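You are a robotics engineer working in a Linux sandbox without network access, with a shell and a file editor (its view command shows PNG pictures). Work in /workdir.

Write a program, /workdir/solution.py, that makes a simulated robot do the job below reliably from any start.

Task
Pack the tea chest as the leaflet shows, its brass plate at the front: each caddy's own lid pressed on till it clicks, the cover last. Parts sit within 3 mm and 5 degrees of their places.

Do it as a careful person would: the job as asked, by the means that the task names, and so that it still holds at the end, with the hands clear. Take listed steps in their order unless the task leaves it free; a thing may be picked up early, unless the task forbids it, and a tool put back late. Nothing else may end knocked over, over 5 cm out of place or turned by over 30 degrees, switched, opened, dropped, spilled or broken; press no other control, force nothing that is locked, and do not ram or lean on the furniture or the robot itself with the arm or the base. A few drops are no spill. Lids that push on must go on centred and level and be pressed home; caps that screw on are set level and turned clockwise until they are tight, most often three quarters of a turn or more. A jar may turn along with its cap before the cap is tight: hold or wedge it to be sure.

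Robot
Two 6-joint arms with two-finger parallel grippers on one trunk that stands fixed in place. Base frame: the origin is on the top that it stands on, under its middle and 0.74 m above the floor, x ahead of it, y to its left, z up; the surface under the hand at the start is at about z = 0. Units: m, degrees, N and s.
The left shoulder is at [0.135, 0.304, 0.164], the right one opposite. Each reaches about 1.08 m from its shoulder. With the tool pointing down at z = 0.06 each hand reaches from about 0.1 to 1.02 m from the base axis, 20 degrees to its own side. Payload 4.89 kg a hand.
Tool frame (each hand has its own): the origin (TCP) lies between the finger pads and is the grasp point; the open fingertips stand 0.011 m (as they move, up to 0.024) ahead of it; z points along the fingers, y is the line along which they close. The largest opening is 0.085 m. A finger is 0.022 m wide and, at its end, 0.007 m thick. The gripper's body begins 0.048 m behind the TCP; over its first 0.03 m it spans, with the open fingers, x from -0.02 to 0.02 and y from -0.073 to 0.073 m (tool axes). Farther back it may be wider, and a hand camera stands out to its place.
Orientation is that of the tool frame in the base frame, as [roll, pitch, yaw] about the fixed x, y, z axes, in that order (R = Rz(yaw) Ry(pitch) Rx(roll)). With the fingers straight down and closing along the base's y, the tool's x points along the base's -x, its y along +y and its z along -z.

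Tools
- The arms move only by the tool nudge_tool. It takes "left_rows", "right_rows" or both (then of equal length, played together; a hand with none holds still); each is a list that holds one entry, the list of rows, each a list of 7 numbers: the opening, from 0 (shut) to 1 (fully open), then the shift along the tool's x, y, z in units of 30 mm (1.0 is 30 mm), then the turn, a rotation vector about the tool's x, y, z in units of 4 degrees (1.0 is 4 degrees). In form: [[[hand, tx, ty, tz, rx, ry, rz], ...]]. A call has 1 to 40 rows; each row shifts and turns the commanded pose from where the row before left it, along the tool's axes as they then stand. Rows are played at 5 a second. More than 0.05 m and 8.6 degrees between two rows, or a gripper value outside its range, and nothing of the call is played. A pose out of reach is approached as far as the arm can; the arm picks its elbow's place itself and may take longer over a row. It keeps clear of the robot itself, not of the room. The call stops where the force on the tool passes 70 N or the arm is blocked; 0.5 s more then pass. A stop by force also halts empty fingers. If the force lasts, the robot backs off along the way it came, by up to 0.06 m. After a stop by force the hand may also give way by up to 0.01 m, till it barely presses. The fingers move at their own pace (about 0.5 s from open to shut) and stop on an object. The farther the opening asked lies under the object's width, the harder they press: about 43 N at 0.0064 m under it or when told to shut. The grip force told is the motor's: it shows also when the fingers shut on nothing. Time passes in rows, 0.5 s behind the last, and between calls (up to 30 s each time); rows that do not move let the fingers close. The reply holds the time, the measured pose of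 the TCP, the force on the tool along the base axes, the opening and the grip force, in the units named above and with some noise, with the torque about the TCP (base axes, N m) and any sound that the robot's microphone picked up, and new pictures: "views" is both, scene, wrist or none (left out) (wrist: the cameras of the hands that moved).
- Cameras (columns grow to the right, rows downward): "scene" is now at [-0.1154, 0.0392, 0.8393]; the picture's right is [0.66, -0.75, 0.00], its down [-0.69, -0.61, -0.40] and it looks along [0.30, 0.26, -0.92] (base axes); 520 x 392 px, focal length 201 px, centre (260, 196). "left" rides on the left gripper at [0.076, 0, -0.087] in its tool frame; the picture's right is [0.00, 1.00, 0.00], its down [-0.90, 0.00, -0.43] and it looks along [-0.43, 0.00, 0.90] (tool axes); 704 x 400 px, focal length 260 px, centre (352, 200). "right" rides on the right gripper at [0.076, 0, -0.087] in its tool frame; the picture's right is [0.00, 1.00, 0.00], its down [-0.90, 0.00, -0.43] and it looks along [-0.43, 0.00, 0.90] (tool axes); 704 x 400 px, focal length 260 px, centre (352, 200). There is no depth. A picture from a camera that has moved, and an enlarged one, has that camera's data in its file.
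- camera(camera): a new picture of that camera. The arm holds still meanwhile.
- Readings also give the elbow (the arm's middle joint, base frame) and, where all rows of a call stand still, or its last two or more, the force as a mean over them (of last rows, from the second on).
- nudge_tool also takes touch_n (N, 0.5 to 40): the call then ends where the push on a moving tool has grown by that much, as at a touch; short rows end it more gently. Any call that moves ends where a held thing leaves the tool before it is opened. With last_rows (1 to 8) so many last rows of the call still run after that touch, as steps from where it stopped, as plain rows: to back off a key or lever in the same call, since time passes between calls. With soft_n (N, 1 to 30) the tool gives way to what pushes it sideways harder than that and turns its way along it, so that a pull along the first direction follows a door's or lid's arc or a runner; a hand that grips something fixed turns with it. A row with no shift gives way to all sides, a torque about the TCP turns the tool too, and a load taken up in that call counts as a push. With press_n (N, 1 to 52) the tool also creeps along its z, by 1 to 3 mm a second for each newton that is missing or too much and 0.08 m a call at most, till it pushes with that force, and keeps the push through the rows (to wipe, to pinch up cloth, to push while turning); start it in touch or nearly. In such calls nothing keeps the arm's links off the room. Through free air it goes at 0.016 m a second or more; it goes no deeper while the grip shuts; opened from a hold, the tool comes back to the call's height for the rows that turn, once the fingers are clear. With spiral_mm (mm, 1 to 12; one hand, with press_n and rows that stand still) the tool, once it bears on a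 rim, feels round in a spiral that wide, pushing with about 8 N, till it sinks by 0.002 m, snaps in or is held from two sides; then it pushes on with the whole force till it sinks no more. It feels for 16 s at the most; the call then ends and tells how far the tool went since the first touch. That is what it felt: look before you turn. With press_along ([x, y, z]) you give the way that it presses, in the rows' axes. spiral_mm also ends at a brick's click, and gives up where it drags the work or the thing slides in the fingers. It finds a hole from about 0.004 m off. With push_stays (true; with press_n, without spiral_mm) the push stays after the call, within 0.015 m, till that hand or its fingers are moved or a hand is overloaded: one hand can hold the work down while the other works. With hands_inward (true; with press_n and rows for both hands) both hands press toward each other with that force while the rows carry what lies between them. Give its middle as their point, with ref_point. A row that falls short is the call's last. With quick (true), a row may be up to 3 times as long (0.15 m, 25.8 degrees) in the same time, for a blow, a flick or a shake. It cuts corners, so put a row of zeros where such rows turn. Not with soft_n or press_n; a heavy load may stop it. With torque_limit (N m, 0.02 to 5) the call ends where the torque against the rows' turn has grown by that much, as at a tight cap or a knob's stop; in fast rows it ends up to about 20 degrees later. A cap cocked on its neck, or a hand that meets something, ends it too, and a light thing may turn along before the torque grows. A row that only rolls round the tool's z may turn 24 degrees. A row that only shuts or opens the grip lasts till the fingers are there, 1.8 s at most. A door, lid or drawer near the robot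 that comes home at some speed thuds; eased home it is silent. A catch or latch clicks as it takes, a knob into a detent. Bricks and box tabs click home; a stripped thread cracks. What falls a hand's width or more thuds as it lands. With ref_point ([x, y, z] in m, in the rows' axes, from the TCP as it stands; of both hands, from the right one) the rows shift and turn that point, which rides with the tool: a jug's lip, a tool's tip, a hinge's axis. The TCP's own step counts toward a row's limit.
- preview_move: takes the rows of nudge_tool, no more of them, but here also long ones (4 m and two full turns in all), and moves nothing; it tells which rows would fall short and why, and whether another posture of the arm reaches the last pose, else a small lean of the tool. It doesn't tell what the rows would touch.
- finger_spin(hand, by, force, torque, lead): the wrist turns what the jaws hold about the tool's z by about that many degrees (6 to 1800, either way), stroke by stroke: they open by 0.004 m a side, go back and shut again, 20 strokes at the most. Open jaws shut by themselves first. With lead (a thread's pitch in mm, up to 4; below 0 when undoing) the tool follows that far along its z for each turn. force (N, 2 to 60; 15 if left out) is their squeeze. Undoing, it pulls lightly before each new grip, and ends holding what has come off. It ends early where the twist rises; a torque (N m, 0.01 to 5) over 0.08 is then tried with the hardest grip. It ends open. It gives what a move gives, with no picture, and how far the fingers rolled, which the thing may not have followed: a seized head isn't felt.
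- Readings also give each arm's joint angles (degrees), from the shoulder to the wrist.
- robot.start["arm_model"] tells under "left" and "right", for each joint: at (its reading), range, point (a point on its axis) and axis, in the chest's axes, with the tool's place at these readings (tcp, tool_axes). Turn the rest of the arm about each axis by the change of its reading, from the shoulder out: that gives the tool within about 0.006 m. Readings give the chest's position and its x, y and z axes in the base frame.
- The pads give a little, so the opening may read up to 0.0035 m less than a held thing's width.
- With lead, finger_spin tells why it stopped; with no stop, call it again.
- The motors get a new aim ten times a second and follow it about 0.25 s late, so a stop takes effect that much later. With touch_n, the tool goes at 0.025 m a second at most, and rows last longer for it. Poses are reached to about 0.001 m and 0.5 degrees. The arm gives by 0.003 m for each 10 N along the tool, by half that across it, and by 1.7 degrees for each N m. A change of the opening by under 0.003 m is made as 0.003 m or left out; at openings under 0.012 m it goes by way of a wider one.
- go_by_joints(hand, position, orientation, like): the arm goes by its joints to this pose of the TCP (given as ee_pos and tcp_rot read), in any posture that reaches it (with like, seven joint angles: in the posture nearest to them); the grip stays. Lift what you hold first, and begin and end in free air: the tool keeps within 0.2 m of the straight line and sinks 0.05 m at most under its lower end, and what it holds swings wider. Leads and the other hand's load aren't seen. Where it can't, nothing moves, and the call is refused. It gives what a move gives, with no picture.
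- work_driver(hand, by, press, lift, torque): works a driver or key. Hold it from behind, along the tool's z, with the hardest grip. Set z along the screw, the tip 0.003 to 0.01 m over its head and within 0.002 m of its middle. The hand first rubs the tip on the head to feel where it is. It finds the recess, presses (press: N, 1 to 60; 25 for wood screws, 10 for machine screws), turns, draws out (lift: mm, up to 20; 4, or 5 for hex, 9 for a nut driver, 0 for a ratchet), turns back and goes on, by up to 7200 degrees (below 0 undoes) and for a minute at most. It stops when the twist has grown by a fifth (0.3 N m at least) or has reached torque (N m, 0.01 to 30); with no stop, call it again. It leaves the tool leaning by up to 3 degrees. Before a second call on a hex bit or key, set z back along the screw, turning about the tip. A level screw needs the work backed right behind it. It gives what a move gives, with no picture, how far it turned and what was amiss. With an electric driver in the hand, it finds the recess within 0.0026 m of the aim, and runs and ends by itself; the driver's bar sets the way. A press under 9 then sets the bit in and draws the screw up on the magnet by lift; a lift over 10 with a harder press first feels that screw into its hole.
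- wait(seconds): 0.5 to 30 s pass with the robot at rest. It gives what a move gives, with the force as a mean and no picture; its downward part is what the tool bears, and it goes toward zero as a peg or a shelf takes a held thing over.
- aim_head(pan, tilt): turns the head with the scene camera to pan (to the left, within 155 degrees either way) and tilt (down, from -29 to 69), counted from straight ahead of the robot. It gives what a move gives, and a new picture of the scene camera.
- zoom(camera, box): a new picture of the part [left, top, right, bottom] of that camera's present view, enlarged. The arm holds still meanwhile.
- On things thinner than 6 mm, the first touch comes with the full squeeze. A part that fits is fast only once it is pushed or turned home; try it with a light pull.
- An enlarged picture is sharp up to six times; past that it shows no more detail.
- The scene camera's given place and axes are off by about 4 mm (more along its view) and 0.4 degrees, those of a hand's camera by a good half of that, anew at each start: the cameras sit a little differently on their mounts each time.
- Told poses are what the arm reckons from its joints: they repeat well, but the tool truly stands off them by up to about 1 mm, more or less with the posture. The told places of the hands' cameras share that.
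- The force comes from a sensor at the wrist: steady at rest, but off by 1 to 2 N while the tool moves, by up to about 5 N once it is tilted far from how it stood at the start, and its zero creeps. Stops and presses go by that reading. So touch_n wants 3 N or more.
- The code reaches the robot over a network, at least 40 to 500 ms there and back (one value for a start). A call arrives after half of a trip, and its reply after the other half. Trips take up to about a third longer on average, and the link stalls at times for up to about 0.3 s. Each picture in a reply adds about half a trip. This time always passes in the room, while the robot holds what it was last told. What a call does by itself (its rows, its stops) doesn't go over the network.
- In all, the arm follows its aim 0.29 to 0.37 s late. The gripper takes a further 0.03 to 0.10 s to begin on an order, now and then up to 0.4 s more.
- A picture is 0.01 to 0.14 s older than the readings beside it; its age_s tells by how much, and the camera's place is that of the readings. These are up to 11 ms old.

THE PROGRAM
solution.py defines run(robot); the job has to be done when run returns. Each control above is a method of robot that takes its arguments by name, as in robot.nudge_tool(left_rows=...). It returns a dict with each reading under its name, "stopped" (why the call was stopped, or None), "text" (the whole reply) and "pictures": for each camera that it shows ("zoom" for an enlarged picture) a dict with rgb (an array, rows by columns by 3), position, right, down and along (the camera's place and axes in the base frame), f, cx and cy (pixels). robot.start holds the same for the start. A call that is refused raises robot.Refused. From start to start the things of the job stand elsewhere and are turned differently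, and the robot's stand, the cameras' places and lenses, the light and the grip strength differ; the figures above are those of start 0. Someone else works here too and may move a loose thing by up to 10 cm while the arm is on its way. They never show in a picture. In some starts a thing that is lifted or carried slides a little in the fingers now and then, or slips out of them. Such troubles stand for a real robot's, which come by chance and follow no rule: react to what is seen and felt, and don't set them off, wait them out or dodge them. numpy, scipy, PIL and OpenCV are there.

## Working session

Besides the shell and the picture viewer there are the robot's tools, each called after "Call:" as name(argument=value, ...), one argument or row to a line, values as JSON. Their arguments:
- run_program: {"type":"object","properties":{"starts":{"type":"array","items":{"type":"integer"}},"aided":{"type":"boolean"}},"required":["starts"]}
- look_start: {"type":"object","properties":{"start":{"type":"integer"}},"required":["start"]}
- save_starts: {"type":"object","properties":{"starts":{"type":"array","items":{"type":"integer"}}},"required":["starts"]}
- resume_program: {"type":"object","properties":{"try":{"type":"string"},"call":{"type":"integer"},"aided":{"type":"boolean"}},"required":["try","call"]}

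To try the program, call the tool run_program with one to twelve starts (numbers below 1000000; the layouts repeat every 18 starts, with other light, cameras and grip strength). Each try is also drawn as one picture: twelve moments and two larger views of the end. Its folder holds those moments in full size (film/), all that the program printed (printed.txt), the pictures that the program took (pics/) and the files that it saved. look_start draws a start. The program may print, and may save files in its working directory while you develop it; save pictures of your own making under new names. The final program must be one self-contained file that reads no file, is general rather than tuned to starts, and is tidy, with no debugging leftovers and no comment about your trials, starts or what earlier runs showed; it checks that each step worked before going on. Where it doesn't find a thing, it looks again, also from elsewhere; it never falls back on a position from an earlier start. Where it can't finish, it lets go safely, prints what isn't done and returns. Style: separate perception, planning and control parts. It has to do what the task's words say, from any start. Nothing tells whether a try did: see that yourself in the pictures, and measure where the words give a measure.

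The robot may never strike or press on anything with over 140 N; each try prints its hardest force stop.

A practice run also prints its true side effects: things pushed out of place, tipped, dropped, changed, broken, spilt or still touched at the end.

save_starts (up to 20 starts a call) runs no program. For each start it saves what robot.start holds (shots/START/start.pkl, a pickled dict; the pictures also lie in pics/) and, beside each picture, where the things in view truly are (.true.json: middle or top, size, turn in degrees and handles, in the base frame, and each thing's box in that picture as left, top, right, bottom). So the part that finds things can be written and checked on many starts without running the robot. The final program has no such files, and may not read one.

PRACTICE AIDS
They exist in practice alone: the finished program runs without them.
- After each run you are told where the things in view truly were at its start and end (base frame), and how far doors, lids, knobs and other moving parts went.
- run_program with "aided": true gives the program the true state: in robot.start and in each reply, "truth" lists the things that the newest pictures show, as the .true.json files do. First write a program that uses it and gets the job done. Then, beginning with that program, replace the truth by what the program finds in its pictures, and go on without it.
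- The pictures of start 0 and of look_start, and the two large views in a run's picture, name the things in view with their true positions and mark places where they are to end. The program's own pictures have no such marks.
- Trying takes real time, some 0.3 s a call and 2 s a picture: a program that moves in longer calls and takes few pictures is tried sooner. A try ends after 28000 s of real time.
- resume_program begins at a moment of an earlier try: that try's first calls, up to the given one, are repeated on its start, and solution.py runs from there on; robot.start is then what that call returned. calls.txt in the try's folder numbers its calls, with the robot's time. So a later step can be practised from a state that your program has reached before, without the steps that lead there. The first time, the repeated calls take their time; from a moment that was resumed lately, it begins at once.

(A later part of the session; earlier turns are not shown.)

```bash
cd /workdir; sed -n 560,625p runs/049_start108/log.txt | cut -c1-220; cat dev/hook.py | cut -c1-200; ls runs/049_start108
```

```text
[538 830s]  picture#69 right (368.8,132.3,104.8 y-0.0 t10.2) f620
[538 830s]   fit#69 refit lid 0.85 (380.4,132.9,0.0 y-0.0 t0.0) moved[0.  0.2 0. ] 
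[540 834s]       at (368.8,132.9,69.9 y-0.0 t10.1) aim [369.  132.9  69.7] F [0.4 1.7 0.2] M [-23.   7.  -3.] 6
[541 837s]       at (376.2,133.2,25.4 y-0.0 t10.1) aim [376.8 132.9  25.3] F [-0.1  1.2  0.4] M [-17.   1.  -3.] 6
[542 839s]   gap 0.0476
[542 839s] bring_over
[544 840s]    preview r (row 18: the arm would meet the other arm; short by 0.013 m and 5.0 de
[547 846s]  picture#70 right (210.9,439.5,126.2 y136.3 t10.4) f526
[547 846s]   fit#70 fit_held lid 0.83 (207.5,441.5,100.8 y136.3 t0.4) moved[-0.4 -0.8 -0. ] 
[547 846s]   fit#70 fit_held lid 0.83 (207.1,441.8,100.3 y136.3 t0.4) moved[-0.8 -0.4 -0.5] 
[547 846s]   fit#70 fit_held lid 0.83 (206.8,442.1,100.0 y136.3 t1.0) moved[-1.  -0.2 -0.8] 
[547 846s]   fit#70 fit_held lid 0.83 (206.8,442.1,100.0 y136.3 t1.0) moved[-1.  -0.2 -0.8] 
[547 846s]   fit#70 refit caddy 0.94 (208.4,443.2,7.5 y1.4 t0.0) moved[0.2 0.7 0. ] 
[547 846s] set_down  
[549 849s]       at (212.4,441.7,101.3 y136.3 t9.9) aim [211.6 441.3 100.9] F [-0.4  0.7  1. ] M [-10.  -8.   2.]
[550 851s]       at (212.4,441.7,92.9 y136.3 t9.9) aim [211.6 441.3  92.9] F [-0.2  0.8  0.6] M [-14.  -6.   2.]
[551 852s]       at (212.2,441.6,92.4 y136.3 t9.9) aim [211.6 441.3  91.7] F [-0.7  0.4  1.7] M [-17.  -6.   3.]
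[552 854s]       at (212.3,441.4,90.6 y136.3 t9.9) aim [211.6 441.3  90.5] F [-0.8  0.1  2. ] M [-8. -7.  2.]
[553 855s]       at (212.2,441.5,89.9 y136.3 t9.9) aim [211.6 441.3  89.3] F [-0.   0.3  1. ] M [-6. -5.  3.]
[554 857s]       at (212.1,441.3,84.9 y136.3 t10.0) aim [211.6 441.3  83.9] F [-0.3  0.8  1.8] M [-17.  -6.   4.] 5
[555 858s]       at (212.1,441.3,84.8 y136.3 t10.0) aim [211.6 441.3  82.9] F [-0.5  0.8  3.1] M [-11.  -7.   3.]
[556 860s]       at (212.2,441.4,84.7 y136.3 t10.0) aim [211.6 441.3  80.9] F [-0.8  0.1  6.7] M [-13.  -1.   4.]
[559 864s]   => set_down 1.8
[559 864s] press_home blue lid
[560 864s]    preview r (row 4: the arm would meet the other arm; short by 0.003 m and 5.0 deg
[561 864s]    preview r (row 2: the arm would meet the robot's body; short by 0.003 m and 2.0 
[562 864s]    preview r (row 6: the arm would meet the other arm; short by 0.003 m and 5.0 deg
[563 864s]    preview r (row 5: the arm would meet the robot's body; short by 0.003 m and 6.0 
[564 864s]    preview r (row 6: the arm would meet the other arm; short by 0.002 m and 8.0 deg
[568 870s]    stopped stopped in row 1 (right hand): the force on the tool changed by as much as was asked; the commanded pose now l heard None gap 0.0108 0.0
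[568 870s]       at (204.2,447.8,99.9 y136.3 t9.9) aim [203.5 447.9  95.3] F [-0.4  0.7  1.7] M [-11.  -8.   1.] 4
[569 872s]       at (204.3,448.2,99.4 y136.3 t9.9) aim [204.2 447.8  99.9] F [-1.6 -1.4 12.2] M [-20. -12.   0.] 15 [0.17192910027940955, -0.003438673263492155, 0.985103324531645]
[570 874s]    stopped None heard snap gap 0.0108 0.0
[570 874s]       at (204.5,448.7,98.6 y136.2 t9.9) aim [204.3 448.2  99.4] F [-2.6 -4.4 22.8] M [-36.  -4.   0.] 25 [0.17192910027940955, -0.003438673263492155, 0.985103324531645]
[571 876s]       at (204.2,448.6,135.9 y136.2 t10.0) aim [204.5 448.7 150. ] F [-0.6  0.6  0.3] M [-9. -4.  2.]
[571 876s] check_seated blue lid
[571 876s] miss_from_seat blue lid
[573 878s]    stopped stopped in row 5 (left hand): the arm was blocked (arm near the other arm); the commanded pose is now the meas heard None gap 0.0108 0.0851
[573 878s] SETBACK miss_from_seat the right arm stopped: stopped in row 5 (left hand): the arm was blocked (arm near the other arm); the commanded pose is now the measured one
[573 878s] SETBACK check_seated the right arm stopped: stopped in row 5 (left hand): the arm was blocked (arm near the other arm); the commanded pose is now the measured one
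[573 878s] SETBACK install the right arm stopped: stopped in row 5 (left hand): the arm was blocked (arm near the other arm); the commanded pose is now the measured one
[574 879s]       at (206.4,441.6,150.7 y126.0 t9.2) aim [206.1 441.6 151.5] F [-0.2  0.9  0.3] M [-15.  -5.   2.]
[574 879s] install blue lid
[574 879s] check_seated blue lid
[574 879s] miss_from_seat blue lid
[575 879s]    preview r (row 2: the arm would meet the other arm; short by 0.005 m and 7.0 deg
[576 879s]    preview r (row 1: the arm would meet the other arm; short by 0.002 m and 3.0 deg
[577 879s]    preview r (row 3: the arm would meet the other arm; short by 0.008 m and 7.0 deg
[578 879s]    preview r (row 1: the arm would meet the other arm; short by 0.001 m and 4.0 deg
[581 883s]  picture#71 right (237.9,365.8,154.8 y90.0 t0.1) f399
[581 883s]   fit#71 refit chest 0.90 (238.4,383.6,-0.2 y0.3 t0.0) moved[0.4 0.3 0.3] 
[581 883s]   fit#71 refit lid 0.83 (209.1,444.3,57.8 y136.3 t0.0) moved[0.2 0.8 0. ] 
[581 883s]   => miss_from_seat 2.8
[581 883s] centre blue lid
[581 883s] plan blue lid chest  
[582 883s]    preview r (row 6: the arm would meet the robot's body; short by 0.01 m and 5.0 d
[583 883s]   -> right pick (214.2,439.4,84.1 y-43.7 t20.0) drop (214.2,436.6,84.1 y-43.7 t20.0) w 0.048 open 0.064  righting 0 chest
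[583 883s] grasp blue lid
[585 890s]  picture#72 right (225.4,427.9,126.7 y-43.8 t20.0) f620
[585 890s]   fit#72 refit lid 0.99 (209.2,444.1,57.8 y136.3 t0.0) moved[ 0.2 -0.2 -0. ] 
[587 892s]       at (225.4,427.9,126.7 y-43.8 t20.0) aim [225.5 428.6 126.3] F [-0.6  0.8  1.5] M [-16. -16.   4.] 6
[588 895s]       at (214.3,439.5,84.6 y-43.8 t20.0) aim [214.4 439.2  84.1] F [-0.2  1.   0.7] M [-15.  -5.   6.] 6
[589 897s]   gap 0.0476
[590 898s] set_down  
[592 901s]       at (213.9,436.2,93.3 y-43.8 t20.0) aim [214.3 436.5  92.9] F [-0.9  0.6  0.1] M [ -9. -13.   0.]
[593 903s]       at (213.9,436.2,86.1 y-43.8 t20.0) aim [214.3 436.5  85.9] F [-0.4  0.8  0.3] M [-15.  -5.   6.] 5


# ======== dev hook ========
import pickle as _pk, traceback as _tb, time as _time
np.set_printoptions(precision=1, suppress=True, linewidth=200)
_LOG = open('log.txt', 'w'); _S = dict(t=0, n=0, pics=0, truth=None, job=None); _SHOTS = []; _T = {}; _TMAX = 2400
def _log(*a):
    print(f"[{_S['n']} {_S['t']:.0f}s]", *a, file=_LOG, flush=True)
class _Robot:
    def __init__(s, r): s.r = r; s.start = r.start; s.Refused = r.Refused
    def __getattr__(s, name):
        f = getattr(s.r, name)
        def call(**k):
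            if _S['t'] > _TMAX: print('TIME CAP'); raise SystemError
            t0, s0 = _time.time(), _S['t']; r = f(**k); _S['n'] += 1; _S['t'] = r.get('time') or _S['t']
            a = _T.setdefault(name + ('/short' if name == 'nudge_tool' and _S['t'] - s0 < 2.6 else ''), [0, 0, 0]); a[0] += 1; a[1] += _time.time() - t0; a[2] += _S['t'] - s0
            if r.get('pictures'): _S['truth'] = r.get('truth'); _S['pics'] += 1; _S['rgb'] = list(r['pictures'].values())[0]['rgb']
            if name == 'preview_move' and 'every row' not in r['text']: _log('   preview', list(k)[0][:1], r['text'][r['text'].find('(row'):][:70])
            if name != 'preview_move' and 'out of reach' in r['text']: _log('   REACH', r['text'][r['text'].find('out of reach'):][:130])
            if r.get('stopped') or r.get('heard'): _log('   stopped', str(r.get('stopped'))[:110], 'heard', r.get('heard'), 'gap', r.get('left_finger_gap'), r.get('right_finger_gap'))
            return r
        return call
def _p(T): return f"({T[0,3]*1000:.1f},{T[1,3]*1000:.1f},{T[2,3]*1000:.1f} y{yaw_of(T):.1f} t{min(tilt_of(T),180-tilt_of(T)):.1f})"
def _err(t):
    key = {'chest': 'tea chest', 'caddy': 'tea caddy', 'lid': 'caddy lid'}.get(t.kind.name, t.kind.name)
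    c = [q for q in _S['truth'] or [] if key in q['name']]
    if not c: return ''
    q = min(c, key=lambda q: norm(q['centre'] - t.middle))
    return f"err{(t.middle - q['centre']) * 1000} dyaw {wrap(yaw_of(t.pose) - q['yaw'] - 90, 360 if t.kind is CADDY else 180):.1f} TILT {q['tilt']} {q['name'].split()[0]}"
_fit = fit
def fit(view, thing, loose, others=(), pivot=None):
    import sys
    r = _fit(view, thing, loose, others, pivot); who = sys._getframe(1).f_code.co_name
    if who not in ('<listcomp>', '<genexpr>', 'find_all', 'dividers_in_rack', 'fit_freely', 'fit_level') and (len(view) == 1 or not r or r.support < .6):
        _log(f"  fit#{len(_SHOTS)-1}", who, thing.kind.name, r and f"{r.support:.2f} {_p(r.pose)} moved{(r.middle - thing.middle) * 1000} {_err(r)}")
        _SHOTS[-1]['fits'].append((thing.kind.name, thing.pose, loose, pivot, r and r.pose, [(o.kind.name, o.pose) for o in others]))
    return r
_fa = find_anyhow
def find_anyhow(views, lost, paint, radius, known):
    r = _fa(views, lost, paint, radius, known)
    _log('  ANYHOW', lost.kind.name, radius, 'round', np.round(lost.middle * 1000), r and f"s{r.support:.2f} at {r.middle * 1000} tilt {tilt_of(r.pose):.0f} {_err(r)}")
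    _SHOTS[-1]['anyhow'] = (len(views), lost.kind.name, lost.pose, paint, radius, [(o.kind.name, o.pose) for o in known], r and r.pose)
    return r
_picture = Arm.picture
def _pic(s, box):
    v = _picture(s, box)
    _SHOTS.append(dict(jpg=cv2.imencode('.jpg', _S['rgb'][..., ::-1], [cv2.IMWRITE_JPEG_QUALITY, 97, cv2.IMWRITE_JPEG_SAMPLING_FACTOR, cv2.IMWRITE_JPEG_SAMPLING_FACTOR_444])[1] if len(_SHOTS) < 230 el
                       things={n: (t.kind.name, t.pose) for n, t in _S['job'].things.items()}))
    _log(f" picture#{len(_SHOTS)-1}", s.side, _p(s.tool), f"f{v.f:.0f}")
    return v
Arm.picture = _pic
_follow = Arm.follow
def _f(s, poses, **k):
    r = _follow(s, poses, **k)
    if poses and (len(poses) > 1 and poses[-1] is poses[-2] or k): _log('      at', _p(s.tool), 'aim', poses[-1][:3, 3] * 1000, 'F', s.force, 'M', np.round(s.torque * 100), *k.values())
    return r
Arm.follow = _f
def _wrap(name):
    f = getattr(Job, name)
    def g(s, *a, **k):
        _log(name, *[getattr(x, 'name', None) or getattr(x, 'side', None) or (x if isinstance(x, str) else '') for x in a])
        try: r = f(s, *a, **k)
        except Setback as e: _log('SETBACK', name, e); raise
        m = r if name in ('plan', 'plan_relay') else None
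        while m:
            _log('  ->', m.arm.side, 'pick', _p(m.carry.pick), 'drop', _p(m.carry.drop), 'w', m.carry.grip.width, 'open', round(m.carry.grip.opening, 3), 'G' * m.carry.grip.grounded, 'righting', round
            m = m.onward
        if name == 'grasp': _log('  gap', a[0].arm.gap)
        if name in ('set_down', 'miss_from_seat'): _log('  =>', name, r and round(r * (1000 if name == 'set_down' else 1), 1))
        if name == 'read_label': _log('  label', r, _err(s.things[a[1]]))
        return r
    setattr(Job, name, g)
for _n in ('search', 'examine', 'plan', 'plan_to_table', 'locate', 'mislay', 'grasp', 'read_label', 'bring_over', 'check_seated', 'miss_from_seat', 'set_down', 'put_down', 'plan_relay', 'hand_over', '
    if hasattr(Job, _n): _wrap(_n)
_init = Job.__init__
def _i(s, robot): _S['job'] = s; _init(s, robot)
Job.__init__ = _i
_run = run
def run(robot):
    t0 = _time.time()
    try: _run(_Robot(robot))
    except SystemError: pass
    except Exception: _log(_tb.format_exc()); print(_tb.format_exc()[-200:])
    finally:
        _pk.dump(_SHOTS, open('log.pkl', 'wb'))
        _log({k: [round(x) for x in v] for k, v in _T.items()}); _log('END', sorted(_S['job'].home), f"real {_time.time()-t0:.0f} cpu {_time.process_time():.0f}")
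        print(len(_S['job'].home), 'done', f"real {_time.time()-t0:.0f} cpu {_time.process_time():.0f} sim {_S['t']:.0f} calls {_S['n']} pics {_S['pics']}")
calls.txt
film
film.png
log.pkl
log.txt
pics
printed.txt
solution.py
```

```bash
cd /workdir; sed -n 1,260p src/50_planning.py | cut -c1-200
```

```text
# ---------------------------------------------------------------- planning: what the leaflet shows

@dataclass(frozen=True, eq=False)
class Part:
    """One step of the leaflet: a thing and its seat in the chest's axes."""
    name: str
    kind: Kind
    seat: np.ndarray


FLOOR = 0.008
CELLS = {"green": (0.029, 0.058), "red": (0.029, 0.0), "yellow": (0.029, -0.058),
         "blue": (-0.029, 0.058), "white": (-0.029, 0.0), "black": (-0.029, -0.058)}
LEAFLET = [
    Part("long divider", LONG, upright(0, 0, FLOOR)),
    Part("first short divider", SHORT, upright(0, 0.029, FLOOR, 90)),
    Part("second short divider", SHORT, upright(0, -0.029, FLOOR, 90)),
    *[Part(f"{colour} caddy", CADDY, upright(*cell, FLOOR)) for colour, cell in CELLS.items()],
    *[Part(f"{colour} lid", LID, upright(*cell, FLOOR + 0.05)) for colour, cell in CELLS.items()],
    Part("cover", COVER, upright(0, 0, 0.034)),
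]


def same_looking_turns(kind):
    """The turns about its own z after which a thing looks as before."""
    return {CADDY: (0,), LID: range(0, 360, 45)}.get(kind, (0, 180))


# ---------------------------------------------------------------- planning: reach and routes

HAND_CAMERA = pose((0.076, 0, -0.087), turn("y", -25.3) @ turn("z", 90))      # in the tool's axes
LEAFLETS_BEHIND_CHEST = 0.21


class Reach:
    """Where one arm stands, and which ways and poses suit it."""
    SIDESTEP = 0.134        # the wrist passes the foot's axis at this distance
    SHOULDER_HEIGHT, WRIST_BEHIND_TCP = 0.164, 0.242
    RING, WRIST_RING = 0.29, 0.21       # on a route the TCP and the wrist keep so far from the foot's axis
    STATIONS = ((35, 0.33, 0.36), (90, 0.4, 0.26), (150, 0.5, 0.36))    # to park at: bearing, distance, height

    def __init__(self, side):
        self.sign = 1 if side == "left" else -1
        self.foot = np.array([0.06, 0.42 * self.sign])
        self.backdrop = np.inf      # the x at which the leaflets stand, leaning back to the wall

    def distance(self, point):
        return norm(point[:2] - self.foot)

    def wrist(self, tool):
        return tool[:3, 3] - self.WRIST_BEHIND_TCP * tool[:3, 2]

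    def heading(self, tool):
        x, y = self.wrist(tool)[:2] - self.foot
        return np.degrees(np.arctan2(y, x) + self.sign * np.arcsin(min(1, self.SIDESTEP / np.hypot(x, y))))

    def body(self, tool):
        """The arm's foot and its shoulder, with the tool at a pose."""
        swung = upright(*self.foot, self.SHOULDER_HEIGHT, self.heading(tool))
        return [Thing(FOOT, upright(*self.foot)), Thing(SHOULDER, swung @ pose(axes=turn("x", 90 * self.sign)))]

    def unwound_yaw(self, tool):
        """The hand's yaw, counted so that the wrist passes no stop between two such values."""
        return self.heading(tool) + wrap(yaw_of(tool) - self.heading(tool))

    def strain(self, tool):
        """How awkward a pose is: 0 if it is easy, infinite if it is plainly out of reach."""
        stretch = self.distance(self.wrist(tool))
        wrist_turn = abs(self.unwound_yaw(tool) - self.heading(tool))
        if not 0.195 < stretch < 0.93 or wrist_turn > 168 or not self.keeps_off_the_room(tool):
            return np.inf
        return 30 * max(0.26 - stretch, stretch - 0.84, 0) + max(wrist_turn - 140, 0) / 30

    def keeps_off_the_room(self, tool):
        """Whether the wrist's joints stay above what may stand on the table, and clear of the backdrop."""
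        wrist, heading = self.wrist(tool), np.radians(self.heading(tool))
        outward = unit(np.cross(tool[:3, 2], (-np.sin(heading), np.cos(heading), 0)))
        camera = apply(tool, HAND_CAMERA[:3, 3])
        return wrist[2] - 0.1 * max(outward[2], 0) > 0.13 and all(
            x + girth < self.backdrop + min(0.7 * z, 0.21) for (x, _, z), girth in ((wrist, 0.07), (camera, 0.03)))

    def parked(self, station):
        bearing, distance, height = self.STATIONS[station - 1]
        angle = self.sign * bearing
        return hand_pose((*self.foot, height) + turn("z", angle)[:, 0] * distance, angle)

    def station_clear_of(self, points):
        """The nearest station at which this arm leaves the other one room to work at these points."""
        if all(self.distance(point) > 0.38 for point in points):
            return 1
        joint = apply(self.body(self.parked(2))[1].pose, (0, 0, 0.14))
        return 2 if all(norm((point - joint)[:2]) > 0.22 for point in points) else 3

    def route(self, start, goal, height):
        """Legs of poses from start to goal, at that height or above and round the arm's own foot."""
        up, down = [at_height(end, max(end[2, 3], height)) for end in (start, goal)]
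        out, back = [pose(self.off_foot(end[:3, 3], self.RING), end[:3, :3]) for end in (up, down)]
        between = [shifted(tool, *self.off_foot(self.wrist(tool), self.WRIST_RING) - self.wrist(tool))
                   for tool in (out, *self.sweep(out, back))]
        sweep = [tool for before, after in zip(between, between[1:]) for tool in line(before, after)]
        return [line(start, up), line(up, between[0]), sweep, line(between[-1], down), line(down, goal)]

    def off_foot(self, points, least):
        spokes = points[..., :2] - self.foot
        lengths = np.maximum(norm(spokes, axis=-1, keepdims=True), least)
        return np.concatenate([self.foot + unit(spokes) * lengths, points[..., 2:]], axis=-1)

    def sweep(self, start, goal):
        track = self.off_foot(np.linspace(start[:3, 3], goal[:3, 3], 400), self.RING)
        run = np.r_[0, np.cumsum(norm(np.diff(track, axis=0), axis=1) + 1e-9)]
        first, last = self.unwound_yaw(start), self.unwound_yaw(goal)
        lean = turn("z", -first) @ start[:3, :3]
        change = rotation_vector(lean.T @ turn("z", -last) @ goal[:3, :3])
        return [pose([np.interp(share * run[-1], run, column) for column in track.T],
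                     turn("z", first + share * (last - first)) @ lean
                     @ Rotation.from_rotvec(share * change).as_matrix())
                for share in shares(run[-1], abs(last - first) + np.degrees(norm(change)))]


def shares(length, degrees):
    """How much of a move is done after each of its rows."""
    count = int(np.ceil(max(length / 0.044, degrees / 8) - 1e-4))
    return np.arange(1, count + 1) / max(count, 1)


def line(start, goal):
    shift, change = goal[:3, 3] - start[:3, 3], rotation_vector(start[:3, :3].T @ goal[:3, :3])
    return [pose(start[:3, 3] + share * shift, start[:3, :3] @ Rotation.from_rotvec(share * change).as_matrix())
            for share in shares(norm(shift), np.degrees(norm(change)))]


def awkwardness(tool):
    """A hand is best held upright with its camera toward the robot, away from unknown things."""
    return tilt_of(tool @ pose(axes=FINGERS_DOWN)) / 12 + (wrap(yaw_of(tool)) / 100) ** 2


# ---------------------------------------------------------------- planning: where to look from

FOCAL_LENGTH = 260
TRAVEL_HEIGHT = 0.15
SURVEY_SPOTS = [(0.2, 0.2), (0.34, 0.2), (0.2, -0.2), (0.34, -0.2), (0.2, 0.62), (0.34, 0.62),
                (0.34, 0.42), (0.28, 0.0), (0.34, -0.45), (0.42, 0.2), (0.42, -0.2), (0.34, 0.85)]
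MAIN_SPOTS = 6
CLOSE, WIDE = (0, -0.01, 0.24), (0, -0.045, 0.34)       # where the point looked at lies, in the camera's axes


def viewpoints(reach, point, yaw, framing):
    """Tool poses from which the hand's camera sees a point, those nearest to this yaw first."""
    def cost(tool):
        return reach.strain(tool) + awkwardness(upright(0, 0, 0, -yaw) @ tool)

    tools = [hand_pose(point, yaw + aside, lean) @ pose(-apply(HAND_CAMERA, framing))
             for aside in range(-180, 180, 30) for lean in (0, -15, 15)]
    return sorted((tool for tool in tools if np.isfinite(cost(tool)) and tool[2, 3] > 0.125), key=cost)


def search_stations(lost, chest):
    """Guesses at a lost thing and the sides to look from: where it was last, and then ever farther off."""
    spots = [upright(x, chest.place[1] + y) for x in (0.15, 0.41) for y in np.arange(-0.66, 0.5, 0.22)]
    spots = [(lost.at(spot), 0) for spot in sorted(spots, key=lambda spot: apart(spot, lost.pose))]
    return iter([(lost, 0), *spots[:2], (lost, 90), *spots[2:], (lost, -90)])


# ---------------------------------------------------------------- planning: grips

@dataclass(frozen=True, eq=False)
class Grip:
    """The tool's pose in a thing's axes, the width that the fingers close on, and their opening before."""
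    tool: np.ndarray
    width: float
    opening: float
    cost: float
    grounded: bool = False      # the fingertips have to go down to what the thing lies on
    righting: np.ndarray = field(default_factory=pose)      # how the closing fingers move the thing

    @property
    def release_opening(self):
        return self.width + 0.007

    @property
    def rights(self):
        return np.trace(self.righting) < 3.99

    @property
    def is_plain(self):
        return not (self.grounded or self.rights) and self.opening > self.width + 0.01

    @property
    def way(self):
        """The direction from which the fingers come."""
        return self.tool[:3, 2]

    def pick(self, thing):
        return thing.pose @ self.righting @ self.tool

    def fingertips(self, thing):
        return apply(self.pick(thing), [(0, side * self.opening / 2, fingertip_reach(self.opening)) for side in (-1, 1)])

    def suits(self, thing):
        """Whether it comes from above. One that rights a thing is only for what leans on a long edge."""
        if not self.rights:
            return points_down(self.pick(thing))
        face, edge = np.abs(thing.pose[2, :2])
        return edge < 0.25 and points_down(self.pick(thing), min(face - 0.25, 0.5))


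def points_down(tool, most_slope=0.77):
    """Whether the fingers point downward, and close along a line that is level enough."""
    return tool[2, 2] < -0.45 and abs(tool[2, 1]) < most_slope


def grips_at(tip_height, width, spins, leans, offsets=(0.0,), cost=0.0):
    """Grips whose fingertips reach down to a height on the thing, at offsets along its own y.

    Fingers that lean far take hold with their lower corners.
    """
    def tool(spin, lean, offset):
        corner = 0.008 * (abs(lean) > 25)
        height = tip_height + (0.011 - corner) * np.sin(np.radians(abs(lean)))
        return hand_pose((0, offset, height), spin, lean) @ pose((corner * np.sign(lean), 0, -fingertip_reach(width)))

    return [Grip(tool(spin, lean, offset), width, width + spare, cost + 15 * abs(offset) + (spare < 0.01))
            for spin, lean, offset, spare in product(spins, leans, offsets, (0.016, 0.005))]


def as_it_lies(kind, attitudes, grips):
    """These grips from above, on a thing in each of these attitudes."""
    return [replace(grip, tool=inv(lying) @ grip.tool, righting=inv(lying) @ grip.righting @ lying)
            for lying in (stood(kind, axes) for axes in attitudes) for grip in grips]


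ALL_ROUND, CROSSWISE = range(0, 360, 15), (-90, 90)
SLIGHT, STEEP = (0, -10, 10, -20, 20), (0, -15, 15, -30, 30, -45, 45, -60, 60)
EITHER_WAY_UP, ON_SIDE = [np.eye(3), turn("x", 180)], [turn("y", 90), turn("y", -90)]

# For a thing that stands and goes to its seat.
GRIPS = {
    LONG: grips_at(0.017, 0.004, CROSSWISE, SLIGHT, (0, -0.048, 0.048)),
    SHORT: [grip for tip, cost in ((0.017, 0), (0.03, 4), (0.036, 6))
            for grip in grips_at(tip, 0.004, CROSSWISE, SLIGHT, (-0.022, 0.022, -0.034, 0.034), cost)],
    CADDY: (grips_at(0.0455, 0.048, ALL_ROUND, SLIGHT) + grips_at(0.0522, 0.043, ALL_ROUND, SLIGHT, cost=1)
            + grips_at(0.028, 0.048, ALL_ROUND, STEEP[:-2], cost=1)),
    LID: grips_at(0.003, 0.048, ALL_ROUND, SLIGHT),
    COVER: grips_at(0.057, 0.022, ALL_ROUND, SLIGHT[:3]),
}


@lru_cache
def spare_grips(kind):
    """For a thing that has to be stood up, or taken out of a corner."""
    if kind is COVER:
        return grips_at(0.057, 0.022, ALL_ROUND, STEEP[:5])
    if kind in ROUND:
        tips = (0.003,) if kind is LID else (0.018, 0.032, 0.0455)
        lying = [turn("x", 90) @ turn("z", spin) for spin in ALL_ROUND if kind is CADDY]
        return (as_it_lies(kind, EITHER_WAY_UP, [grip for tip in tips for grip in grips_at(tip, 0.048, ALL_ROUND, STEEP)])
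                + as_it_lies(kind, lying, grips_at(0.013, 0.048, CROSSWISE, (0,), (0.01,))))
    end = kind.points[:, 1].max() - 0.008
```

```bash
cd /workdir; ls runs/049_start108/film runs/049_start108/pics | head -30; sed -n 565,585p runs/049_start108/calls.txt | cut -c1-260; grep -n "park\|go_by" runs/049_start108/calls.txt | head; cat runs/049_start108/printed.txt | cut -c1-200
```

```text
runs/049_start108/film:
00_0s.png
01_40s.png
02_81s.png
03_131s.png
04_184s.png
05_259s.png
06_400s.png
07_549s.png
08_715s.png
09_841s.png
10_988s.png
11_1127s.png

runs/049_start108/pics:
000_left.json
000_left.png
000_right.json
000_right.png
000_scene.json
000_scene.png
006_zoom.json
006_zoom.png
009_zoom.json
009_zoom.png
016_zoom.json
016_zoom.png
019_zoom.json
019_zoom.png
026_zoom.json
565 865.0 s preview_move
566 866.4 s nudge_tool
567 867.9 s nudge_tool
568 869.9 s nudge_tool
569 872.0 s nudge_tool
570 874.1 s nudge_tool
571 876.0 s nudge_tool
572 876.3 s preview_move
573 877.9 s nudge_tool
574 879.4 s nudge_tool
575 879.7 s preview_move
576 879.9 s preview_move
577 880.1 s preview_move
578 880.4 s preview_move
579 880.6 s preview_move
580 883.0 s nudge_tool
581 883.2 s zoom
582 884.0 s preview_move
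583 884.2 s preview_move
584 889.6 s nudge_tool
585 889.8 s zoom
blue lid: the right arm stopped: stopped in row 5 (left hand): the arm was blocked (arm near the other arm); the commanded pose is now the measured one
The tea chest is packed.
16 done real 1083 cpu 35 sim 1127 calls 756 pics 96
```

View /workdir/runs/049_start108/film.png

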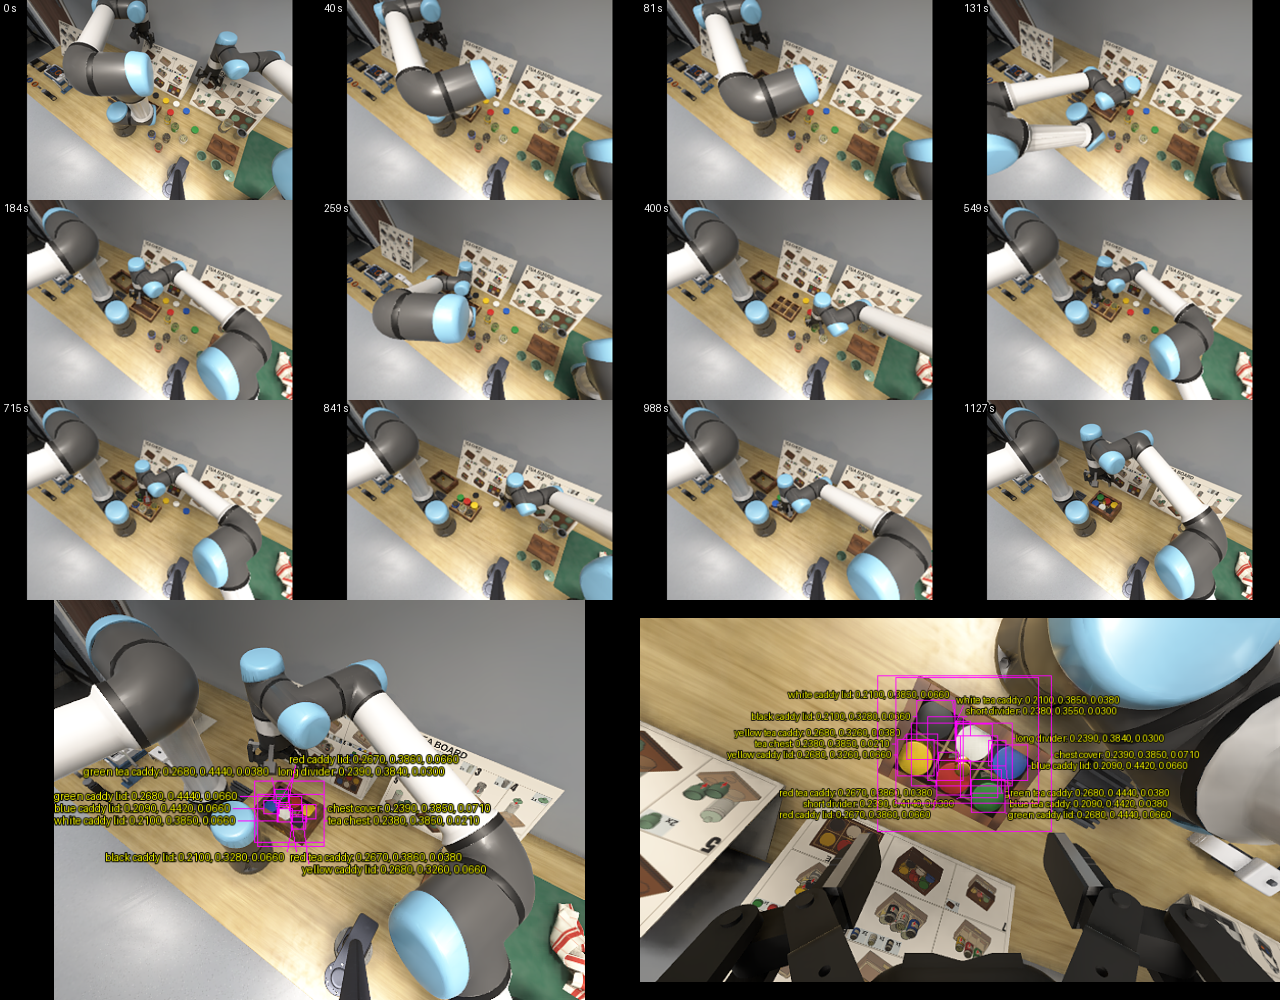

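```bash
cd /workdir; cp solution.py dev/backup/solution_049_dev.py; cp -r src dev/backup/src_049; cat > solution.py <<'E'
def run(robot):
    print(robot.start["text"][:1500])
    r = robot.wait(seconds=1)
    print(r["text"][:1200])
E
```

```text
(no output)
```

Call:
resume_program(
  try="049_start108",
  call=573,
)

```text
start 108: the program ran to its end; ended at 880 s after 1 calls; force stops 0; side effects: none; picture: runs/050_start108/film.png
truly, at the start (base frame, m): short divider middle [0.157, 0.62, 0.026], turned -90.0 degrees; green tea caddy middle [0.223, 0.137, 0.03], turned -2.0 degrees; red tea caddy middle [0.061, 0.156, 0.03], turned 16.0 degrees; yellow tea caddy middle [0.242, 0.204, 0.03], turned -90.0 degrees; blue tea caddy middle [0.101, 0.233, 0.03], turned -81.0 degrees; white tea caddy middle [0.183, 0.057, 0.03], turned -105.0 degrees; black tea caddy middle [0.134, 0.147, 0.03], turned -99.0 degrees; chest cover middle [0.338, 0.669, 0.037], turned -96.0 degrees; green caddy lid middle [0.288, 0.023, 0.008], turned -91.0 degrees; red caddy lid middle [0.31, 0.221, 0.008], turned -100.0 degrees; yellow caddy lid middle [0.374, 0.298, 0.008], turned -9.0 degrees; blue caddy lid middle [0.38, 0.133, 0.008], turned -95.0 degrees; white caddy lid middle [0.392, 0.22, 0.008], turned -87.0 degrees; black caddy lid middle [0.374, 0.388, 0.008], turned -83.0 degrees; leaflet middle [0.543, -0.065, 0.133], turned -90.0 degrees; leaflet middle [0.537, 0.42, 0.133], turned -90.0 degrees
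truly, at the end (base frame, m): long divider middle [0.239, 0.384, 0.03], turned 90.0 degrees; short divider middle [0.239, 0.413, 0.03], turned -180.0 degrees; short divider middle [0.238, 0.355, 0.03], turned 180.0 degrees; green tea caddy middle [0.268, 0.443, 0.038], turned -90.0 degrees; red tea caddy middle [0.267, 0.385, 0.038], turned -92.0 degrees; yellow tea caddy middle [0.268, 0.326, 0.038], turned -91.0 degrees; blue tea caddy middle [0.21, 0.445, 0.038], turned -89.0 degrees; white tea caddy middle [0.21, 0.384, 0.038], turned -90.0 degrees; black tea caddy middle [0.209, 0.326, 0.038], turned -90.0 degrees; chest cover middle [0.338, 0.669, 0.037], turned -96.0 degrees; green caddy lid middle [0.268, 0.443, 0.066], turned -137.0 degrees; red caddy lid middle [0.267, 0.385, 0.066], turned -56.0 degrees; yellow caddy lid middle [0.268, 0.326, 0.066], turned -54.0 degrees; blue caddy lid middle [0.21, 0.445, 0.066], turned 41.0 degrees; white caddy lid middle [0.392, 0.22, 0.008], turned -87.0 degrees; black caddy lid middle [0.374, 0.388, 0.008], turned -83.0 degrees
time: 877.9
left_ee_pos: [-0.3726, 0.6714, 0.3602]
left_tcp_rot: [179.9, -0.1, -30.2]
left_wrist_force: [-0.1, -0.7, -0.5]
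left_wrist_torque: [0.12, -0.03, 0.0]
left_finger_gap: 0.0108
left_grasp_force: 0.1
left_joint angles: [-165.3, -1.3, 0.0, 89.3, 88.0, 90.1, -15.5]
left_elbow: [0.071, 0.424, 0.589]
right_ee_pos: [0.2064, 0.4415, 0.1513]
right_tcp_rot: [-180.0, 9.2, -54.1]
right_wrist_force: [-0.5, 0.6, 0.5]
right_wrist_torque: [-0.1, -0.07, 0.02]
right_finger_gap: 0.0851
right_grasp_force: 0.0
right_joint angles: [69.4, 54.5, 0.0, 39.7, 99.3, 82.3, -56.2]
right_elbow: [0.1749, -0.0941, 0.4109]
right joints allow a turn about the tool's z of: [0.0, -110.0]
chest position: [0.0001, -0.0, 0.1639]
chest axes: [[1.0, 0.0, 0.0], [0.0, 1.0, 0.0], [0.0, 0.0, 1.0]]
head pan, tilt: [33.3, 56.9]
stops so far: 1
stopped in row 5 (left hand): the arm was blocked (arm near the other arm); the commanded pose is now the measured one
time: 879.6
left_ee_pos: [-0.3726, 0.6714, 0.3602]
left_tcp_rot: [179.9, -0.1, -30.2]
left_wrist_force: [-0.3, -0.6, -0.5]
left_mean force: [-0.12, -0.58, -0.53]
left_wrist_torque: [0.11, -0.05, 0.0]
left_finger_gap: 0.0108
left_grasp_force: 0.1
left_joint angles: [-165.3, -1.3, 0.0, 89.3, 88.0, 90.1, -15.5]
left_elbow: [0.071, 0.424, 0.589]
right_ee_pos: [0.2064, 0.4414, 0.1508]
right_tcp_rot: [179.9, 9.2, -54.0]
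right_wrist_force: [-0.3, 1.1, 0.4]
right_mean force: [-0.23, 0.93, 0.34]
right_wrist_torque: [-0.17, -0.05, 0.03]
right_finger_gap: 0.0851
right_grasp_force: 0.1
right_joint angles: [69.4, 54.6, 0.0, 39.7, 99.3, 82.3, -56.3]
right_elbow: [0.1749, -0.093, 0.41]
chest position: [0.0001, -0.0, 0.1639]
chest axes: [[1.0, 0.0, 0.0], [0.0, 1.0, 0.0], [0.0, 0.0, 1.0]]
head pan, tilt: [33.3, 56.9]
stops so far: 1
```

```bash
cd /workdir; cp dev/backup/solution_049_dev.py solution.py; n=$(grep -n "no arm can centre" runs/049_start110/log.txt | head -1 | cut -d: -f1); sed -n "$((n-32)),$((n+50))p" runs/049_start110/log.txt | grep -v "      at" | cut -c1-170; cat runs/049_start110/printed.txt | cut -c1-200
```

```text
[626 902s]   gap 0.0475
[626 902s] bring_over
[630 905s]  picture#82 left (285.0,300.7,123.9 y-44.6 t0.1) f453
[630 905s]   fit#82 fit_held lid 0.77 (284.5,299.9,99.2 y-44.6 t0.1) moved[-0.5 -0.7  0. ] 
[630 905s]   fit#82 fit_held lid 0.80 (285.3,299.1,98.1 y-44.6 t0.1) moved[ 0.2 -1.4 -1.1] 
[630 905s]   fit#82 fit_held lid 0.87 (285.0,299.4,98.7 y-44.6 t1.8) moved[ 0.1 -1.3 -0.5] 
[630 905s]   fit#82 fit_held lid 0.84 (284.9,299.5,98.8 y-44.6 t1.9) moved[ 0.  -1.3 -0.4] 
[630 905s]   fit#82 refit caddy 0.96 (258.2,325.7,8.0 y0.3 t0.0) moved[-1.6  0.5 -0. ] 
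[630 905s] set_down  
[642 922s]   => set_down 1.0
[642 922s] press_home black lid
[646 927s]    stopped stopped in row 1 (left hand): the force on the tool changed by as much as was asked; the commanded pose now li heard None gap 0.0 0.0851
[647 929s]    stopped None heard snap gap 0.0 0.0851
[648 931s] check_seated black lid
[648 931s] miss_from_seat black lid
[651 937s]  picture#83 left (288.6,364.8,154.8 y89.7 t0.1) f430
[651 937s]   fit#83 refit chest 0.91 (287.5,383.3,-0.2 y-0.0 t0.0) moved[-1.1  0.5 -0.2] 
[651 937s]   fit#83 refit lid 0.81 (259.8,327.0,57.8 y-45.0 t0.0) moved[2.9 0.5 0. ] 
[651 937s]   => miss_from_seat 2.1
[651 937s] centre black lid
[651 937s] plan black lid chest  
[651 937s] SETBACK centre no arm can centre it
[651 937s] SETBACK check_seated no arm can centre it
[651 937s] SETBACK install no arm can centre it
[651 937s] install black lid
[651 937s] check_seated black lid
[651 937s] miss_from_seat black lid
[654 940s]  picture#84 left (287.6,365.4,154.7 y90.1 t0.2) f432
[654 940s]   fit#84 refit chest 0.91 (287.5,383.8,0.1 y-0.0 t0.0) moved[-0.1  0.5  0.3] 
[654 940s]   fit#84 refit lid 0.77 (259.7,327.4,58.1 y-45.0 t0.0) moved[-0.1 -0.   0. ] 
[654 940s]   => miss_from_seat 2.0
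[654 940s] centre black lid
[654 940s] plan black lid chest  
[654 940s] SETBACK centre no arm can centre it
[654 940s] SETBACK check_seated no arm can centre it
[654 940s] SETBACK install no arm can centre it
[654 940s] install black lid
[654 940s] check_seated black lid
[654 940s] miss_from_seat black lid
[657 944s]  picture#85 left (287.2,366.0,154.9 y90.1 t0.1) f432
[657 944s]   fit#85 refit chest 0.91 (287.4,383.5,0.1 y-0.0 t0.0) moved[-0.  -0.3  0. ] 
[657 944s]   fit#85 refit lid 0.80 (259.5,326.4,58.1 y-45.0 t0.0) moved[-0.1 -0.8  0. ] 
[657 944s]   => miss_from_seat 1.4
[657 944s] install green lid
[657 944s] check_seated green lid
[657 944s] miss_from_seat green lid
[660 946s]  picture#86 left (287.6,365.7,155.3 y90.1 t0.2) f401
[660 946s]   fit#86 refit chest 0.88 (287.4,383.5,-0.0 y-0.0 t0.0) moved[-0.1 -0.1 -0.2] 
[660 946s]   fit#86 refit lid 0.78 (317.3,442.4,58.0 y-45.0 t0.0) moved[ 0.  -0.5  0. ] 
[660 946s]   => miss_from_seat 1.3
[660 946s] install red lid
[660 946s] check_seated red lid
[660 946s] miss_from_seat red lid
[663 948s]  picture#87 left (287.1,365.9,155.2 y90.1 t0.1) f432
[663 948s]   fit#87 refit chest 0.90 (287.4,383.4,-0.1 y0.0 t0.0) moved[ 0.1 -0.  -0. ] 
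[663 948s]   fit#87 refit lid 0.87 (316.9,384.7,57.9 y89.5 t0.0) moved[0.1 0.  0. ] 
[663 948s]   => miss_from_seat 1.3
[663 948s] install yellow lid
[663 948s] check_seated yellow lid
[663 948s] miss_from_seat yellow lid
[666 951s]  picture#88 left (287.6,366.1,155.5 y90.1 t0.2) f432
[666 951s]   fit#88 refit chest 0.91 (287.5,383.5,-0.1 y0.0 t0.0) moved[ 0.1  0.  -0. ] 
[666 951s]   fit#88 refit lid 0.83 (317.3,324.9,57.9 y-44.5 t0.0) moved[ 0. -0.  0.] 
[666 951s]   => miss_from_seat 0.9
[666 951s] install blue lid
[666 951s] check_seated blue lid
[666 951s] miss_from_seat blue lid
[669 953s]  picture#89 left (287.3,365.6,155.1 y90.1 t0.2) f400
[669 953s]   fit#89 refit chest 0.89 (287.5,383.4,-0.2 y-0.0 t0.0) moved[-0.  -0.  -0.1] 
[669 953s]   fit#89 refit lid 0.75 (258.3,443.2,57.8 y-45.5 t0.0) moved[-0.  0. -0.] 
[669 953s]   => miss_from_seat 1.8
[669 953s] centre blue lid
black lid: no arm can centre it
black lid: no arm can centre it
cover: the cover was not where it had been
The tea chest is packed.
16 done real 1092 cpu 82 sim 1092 calls 751 pics 107
```

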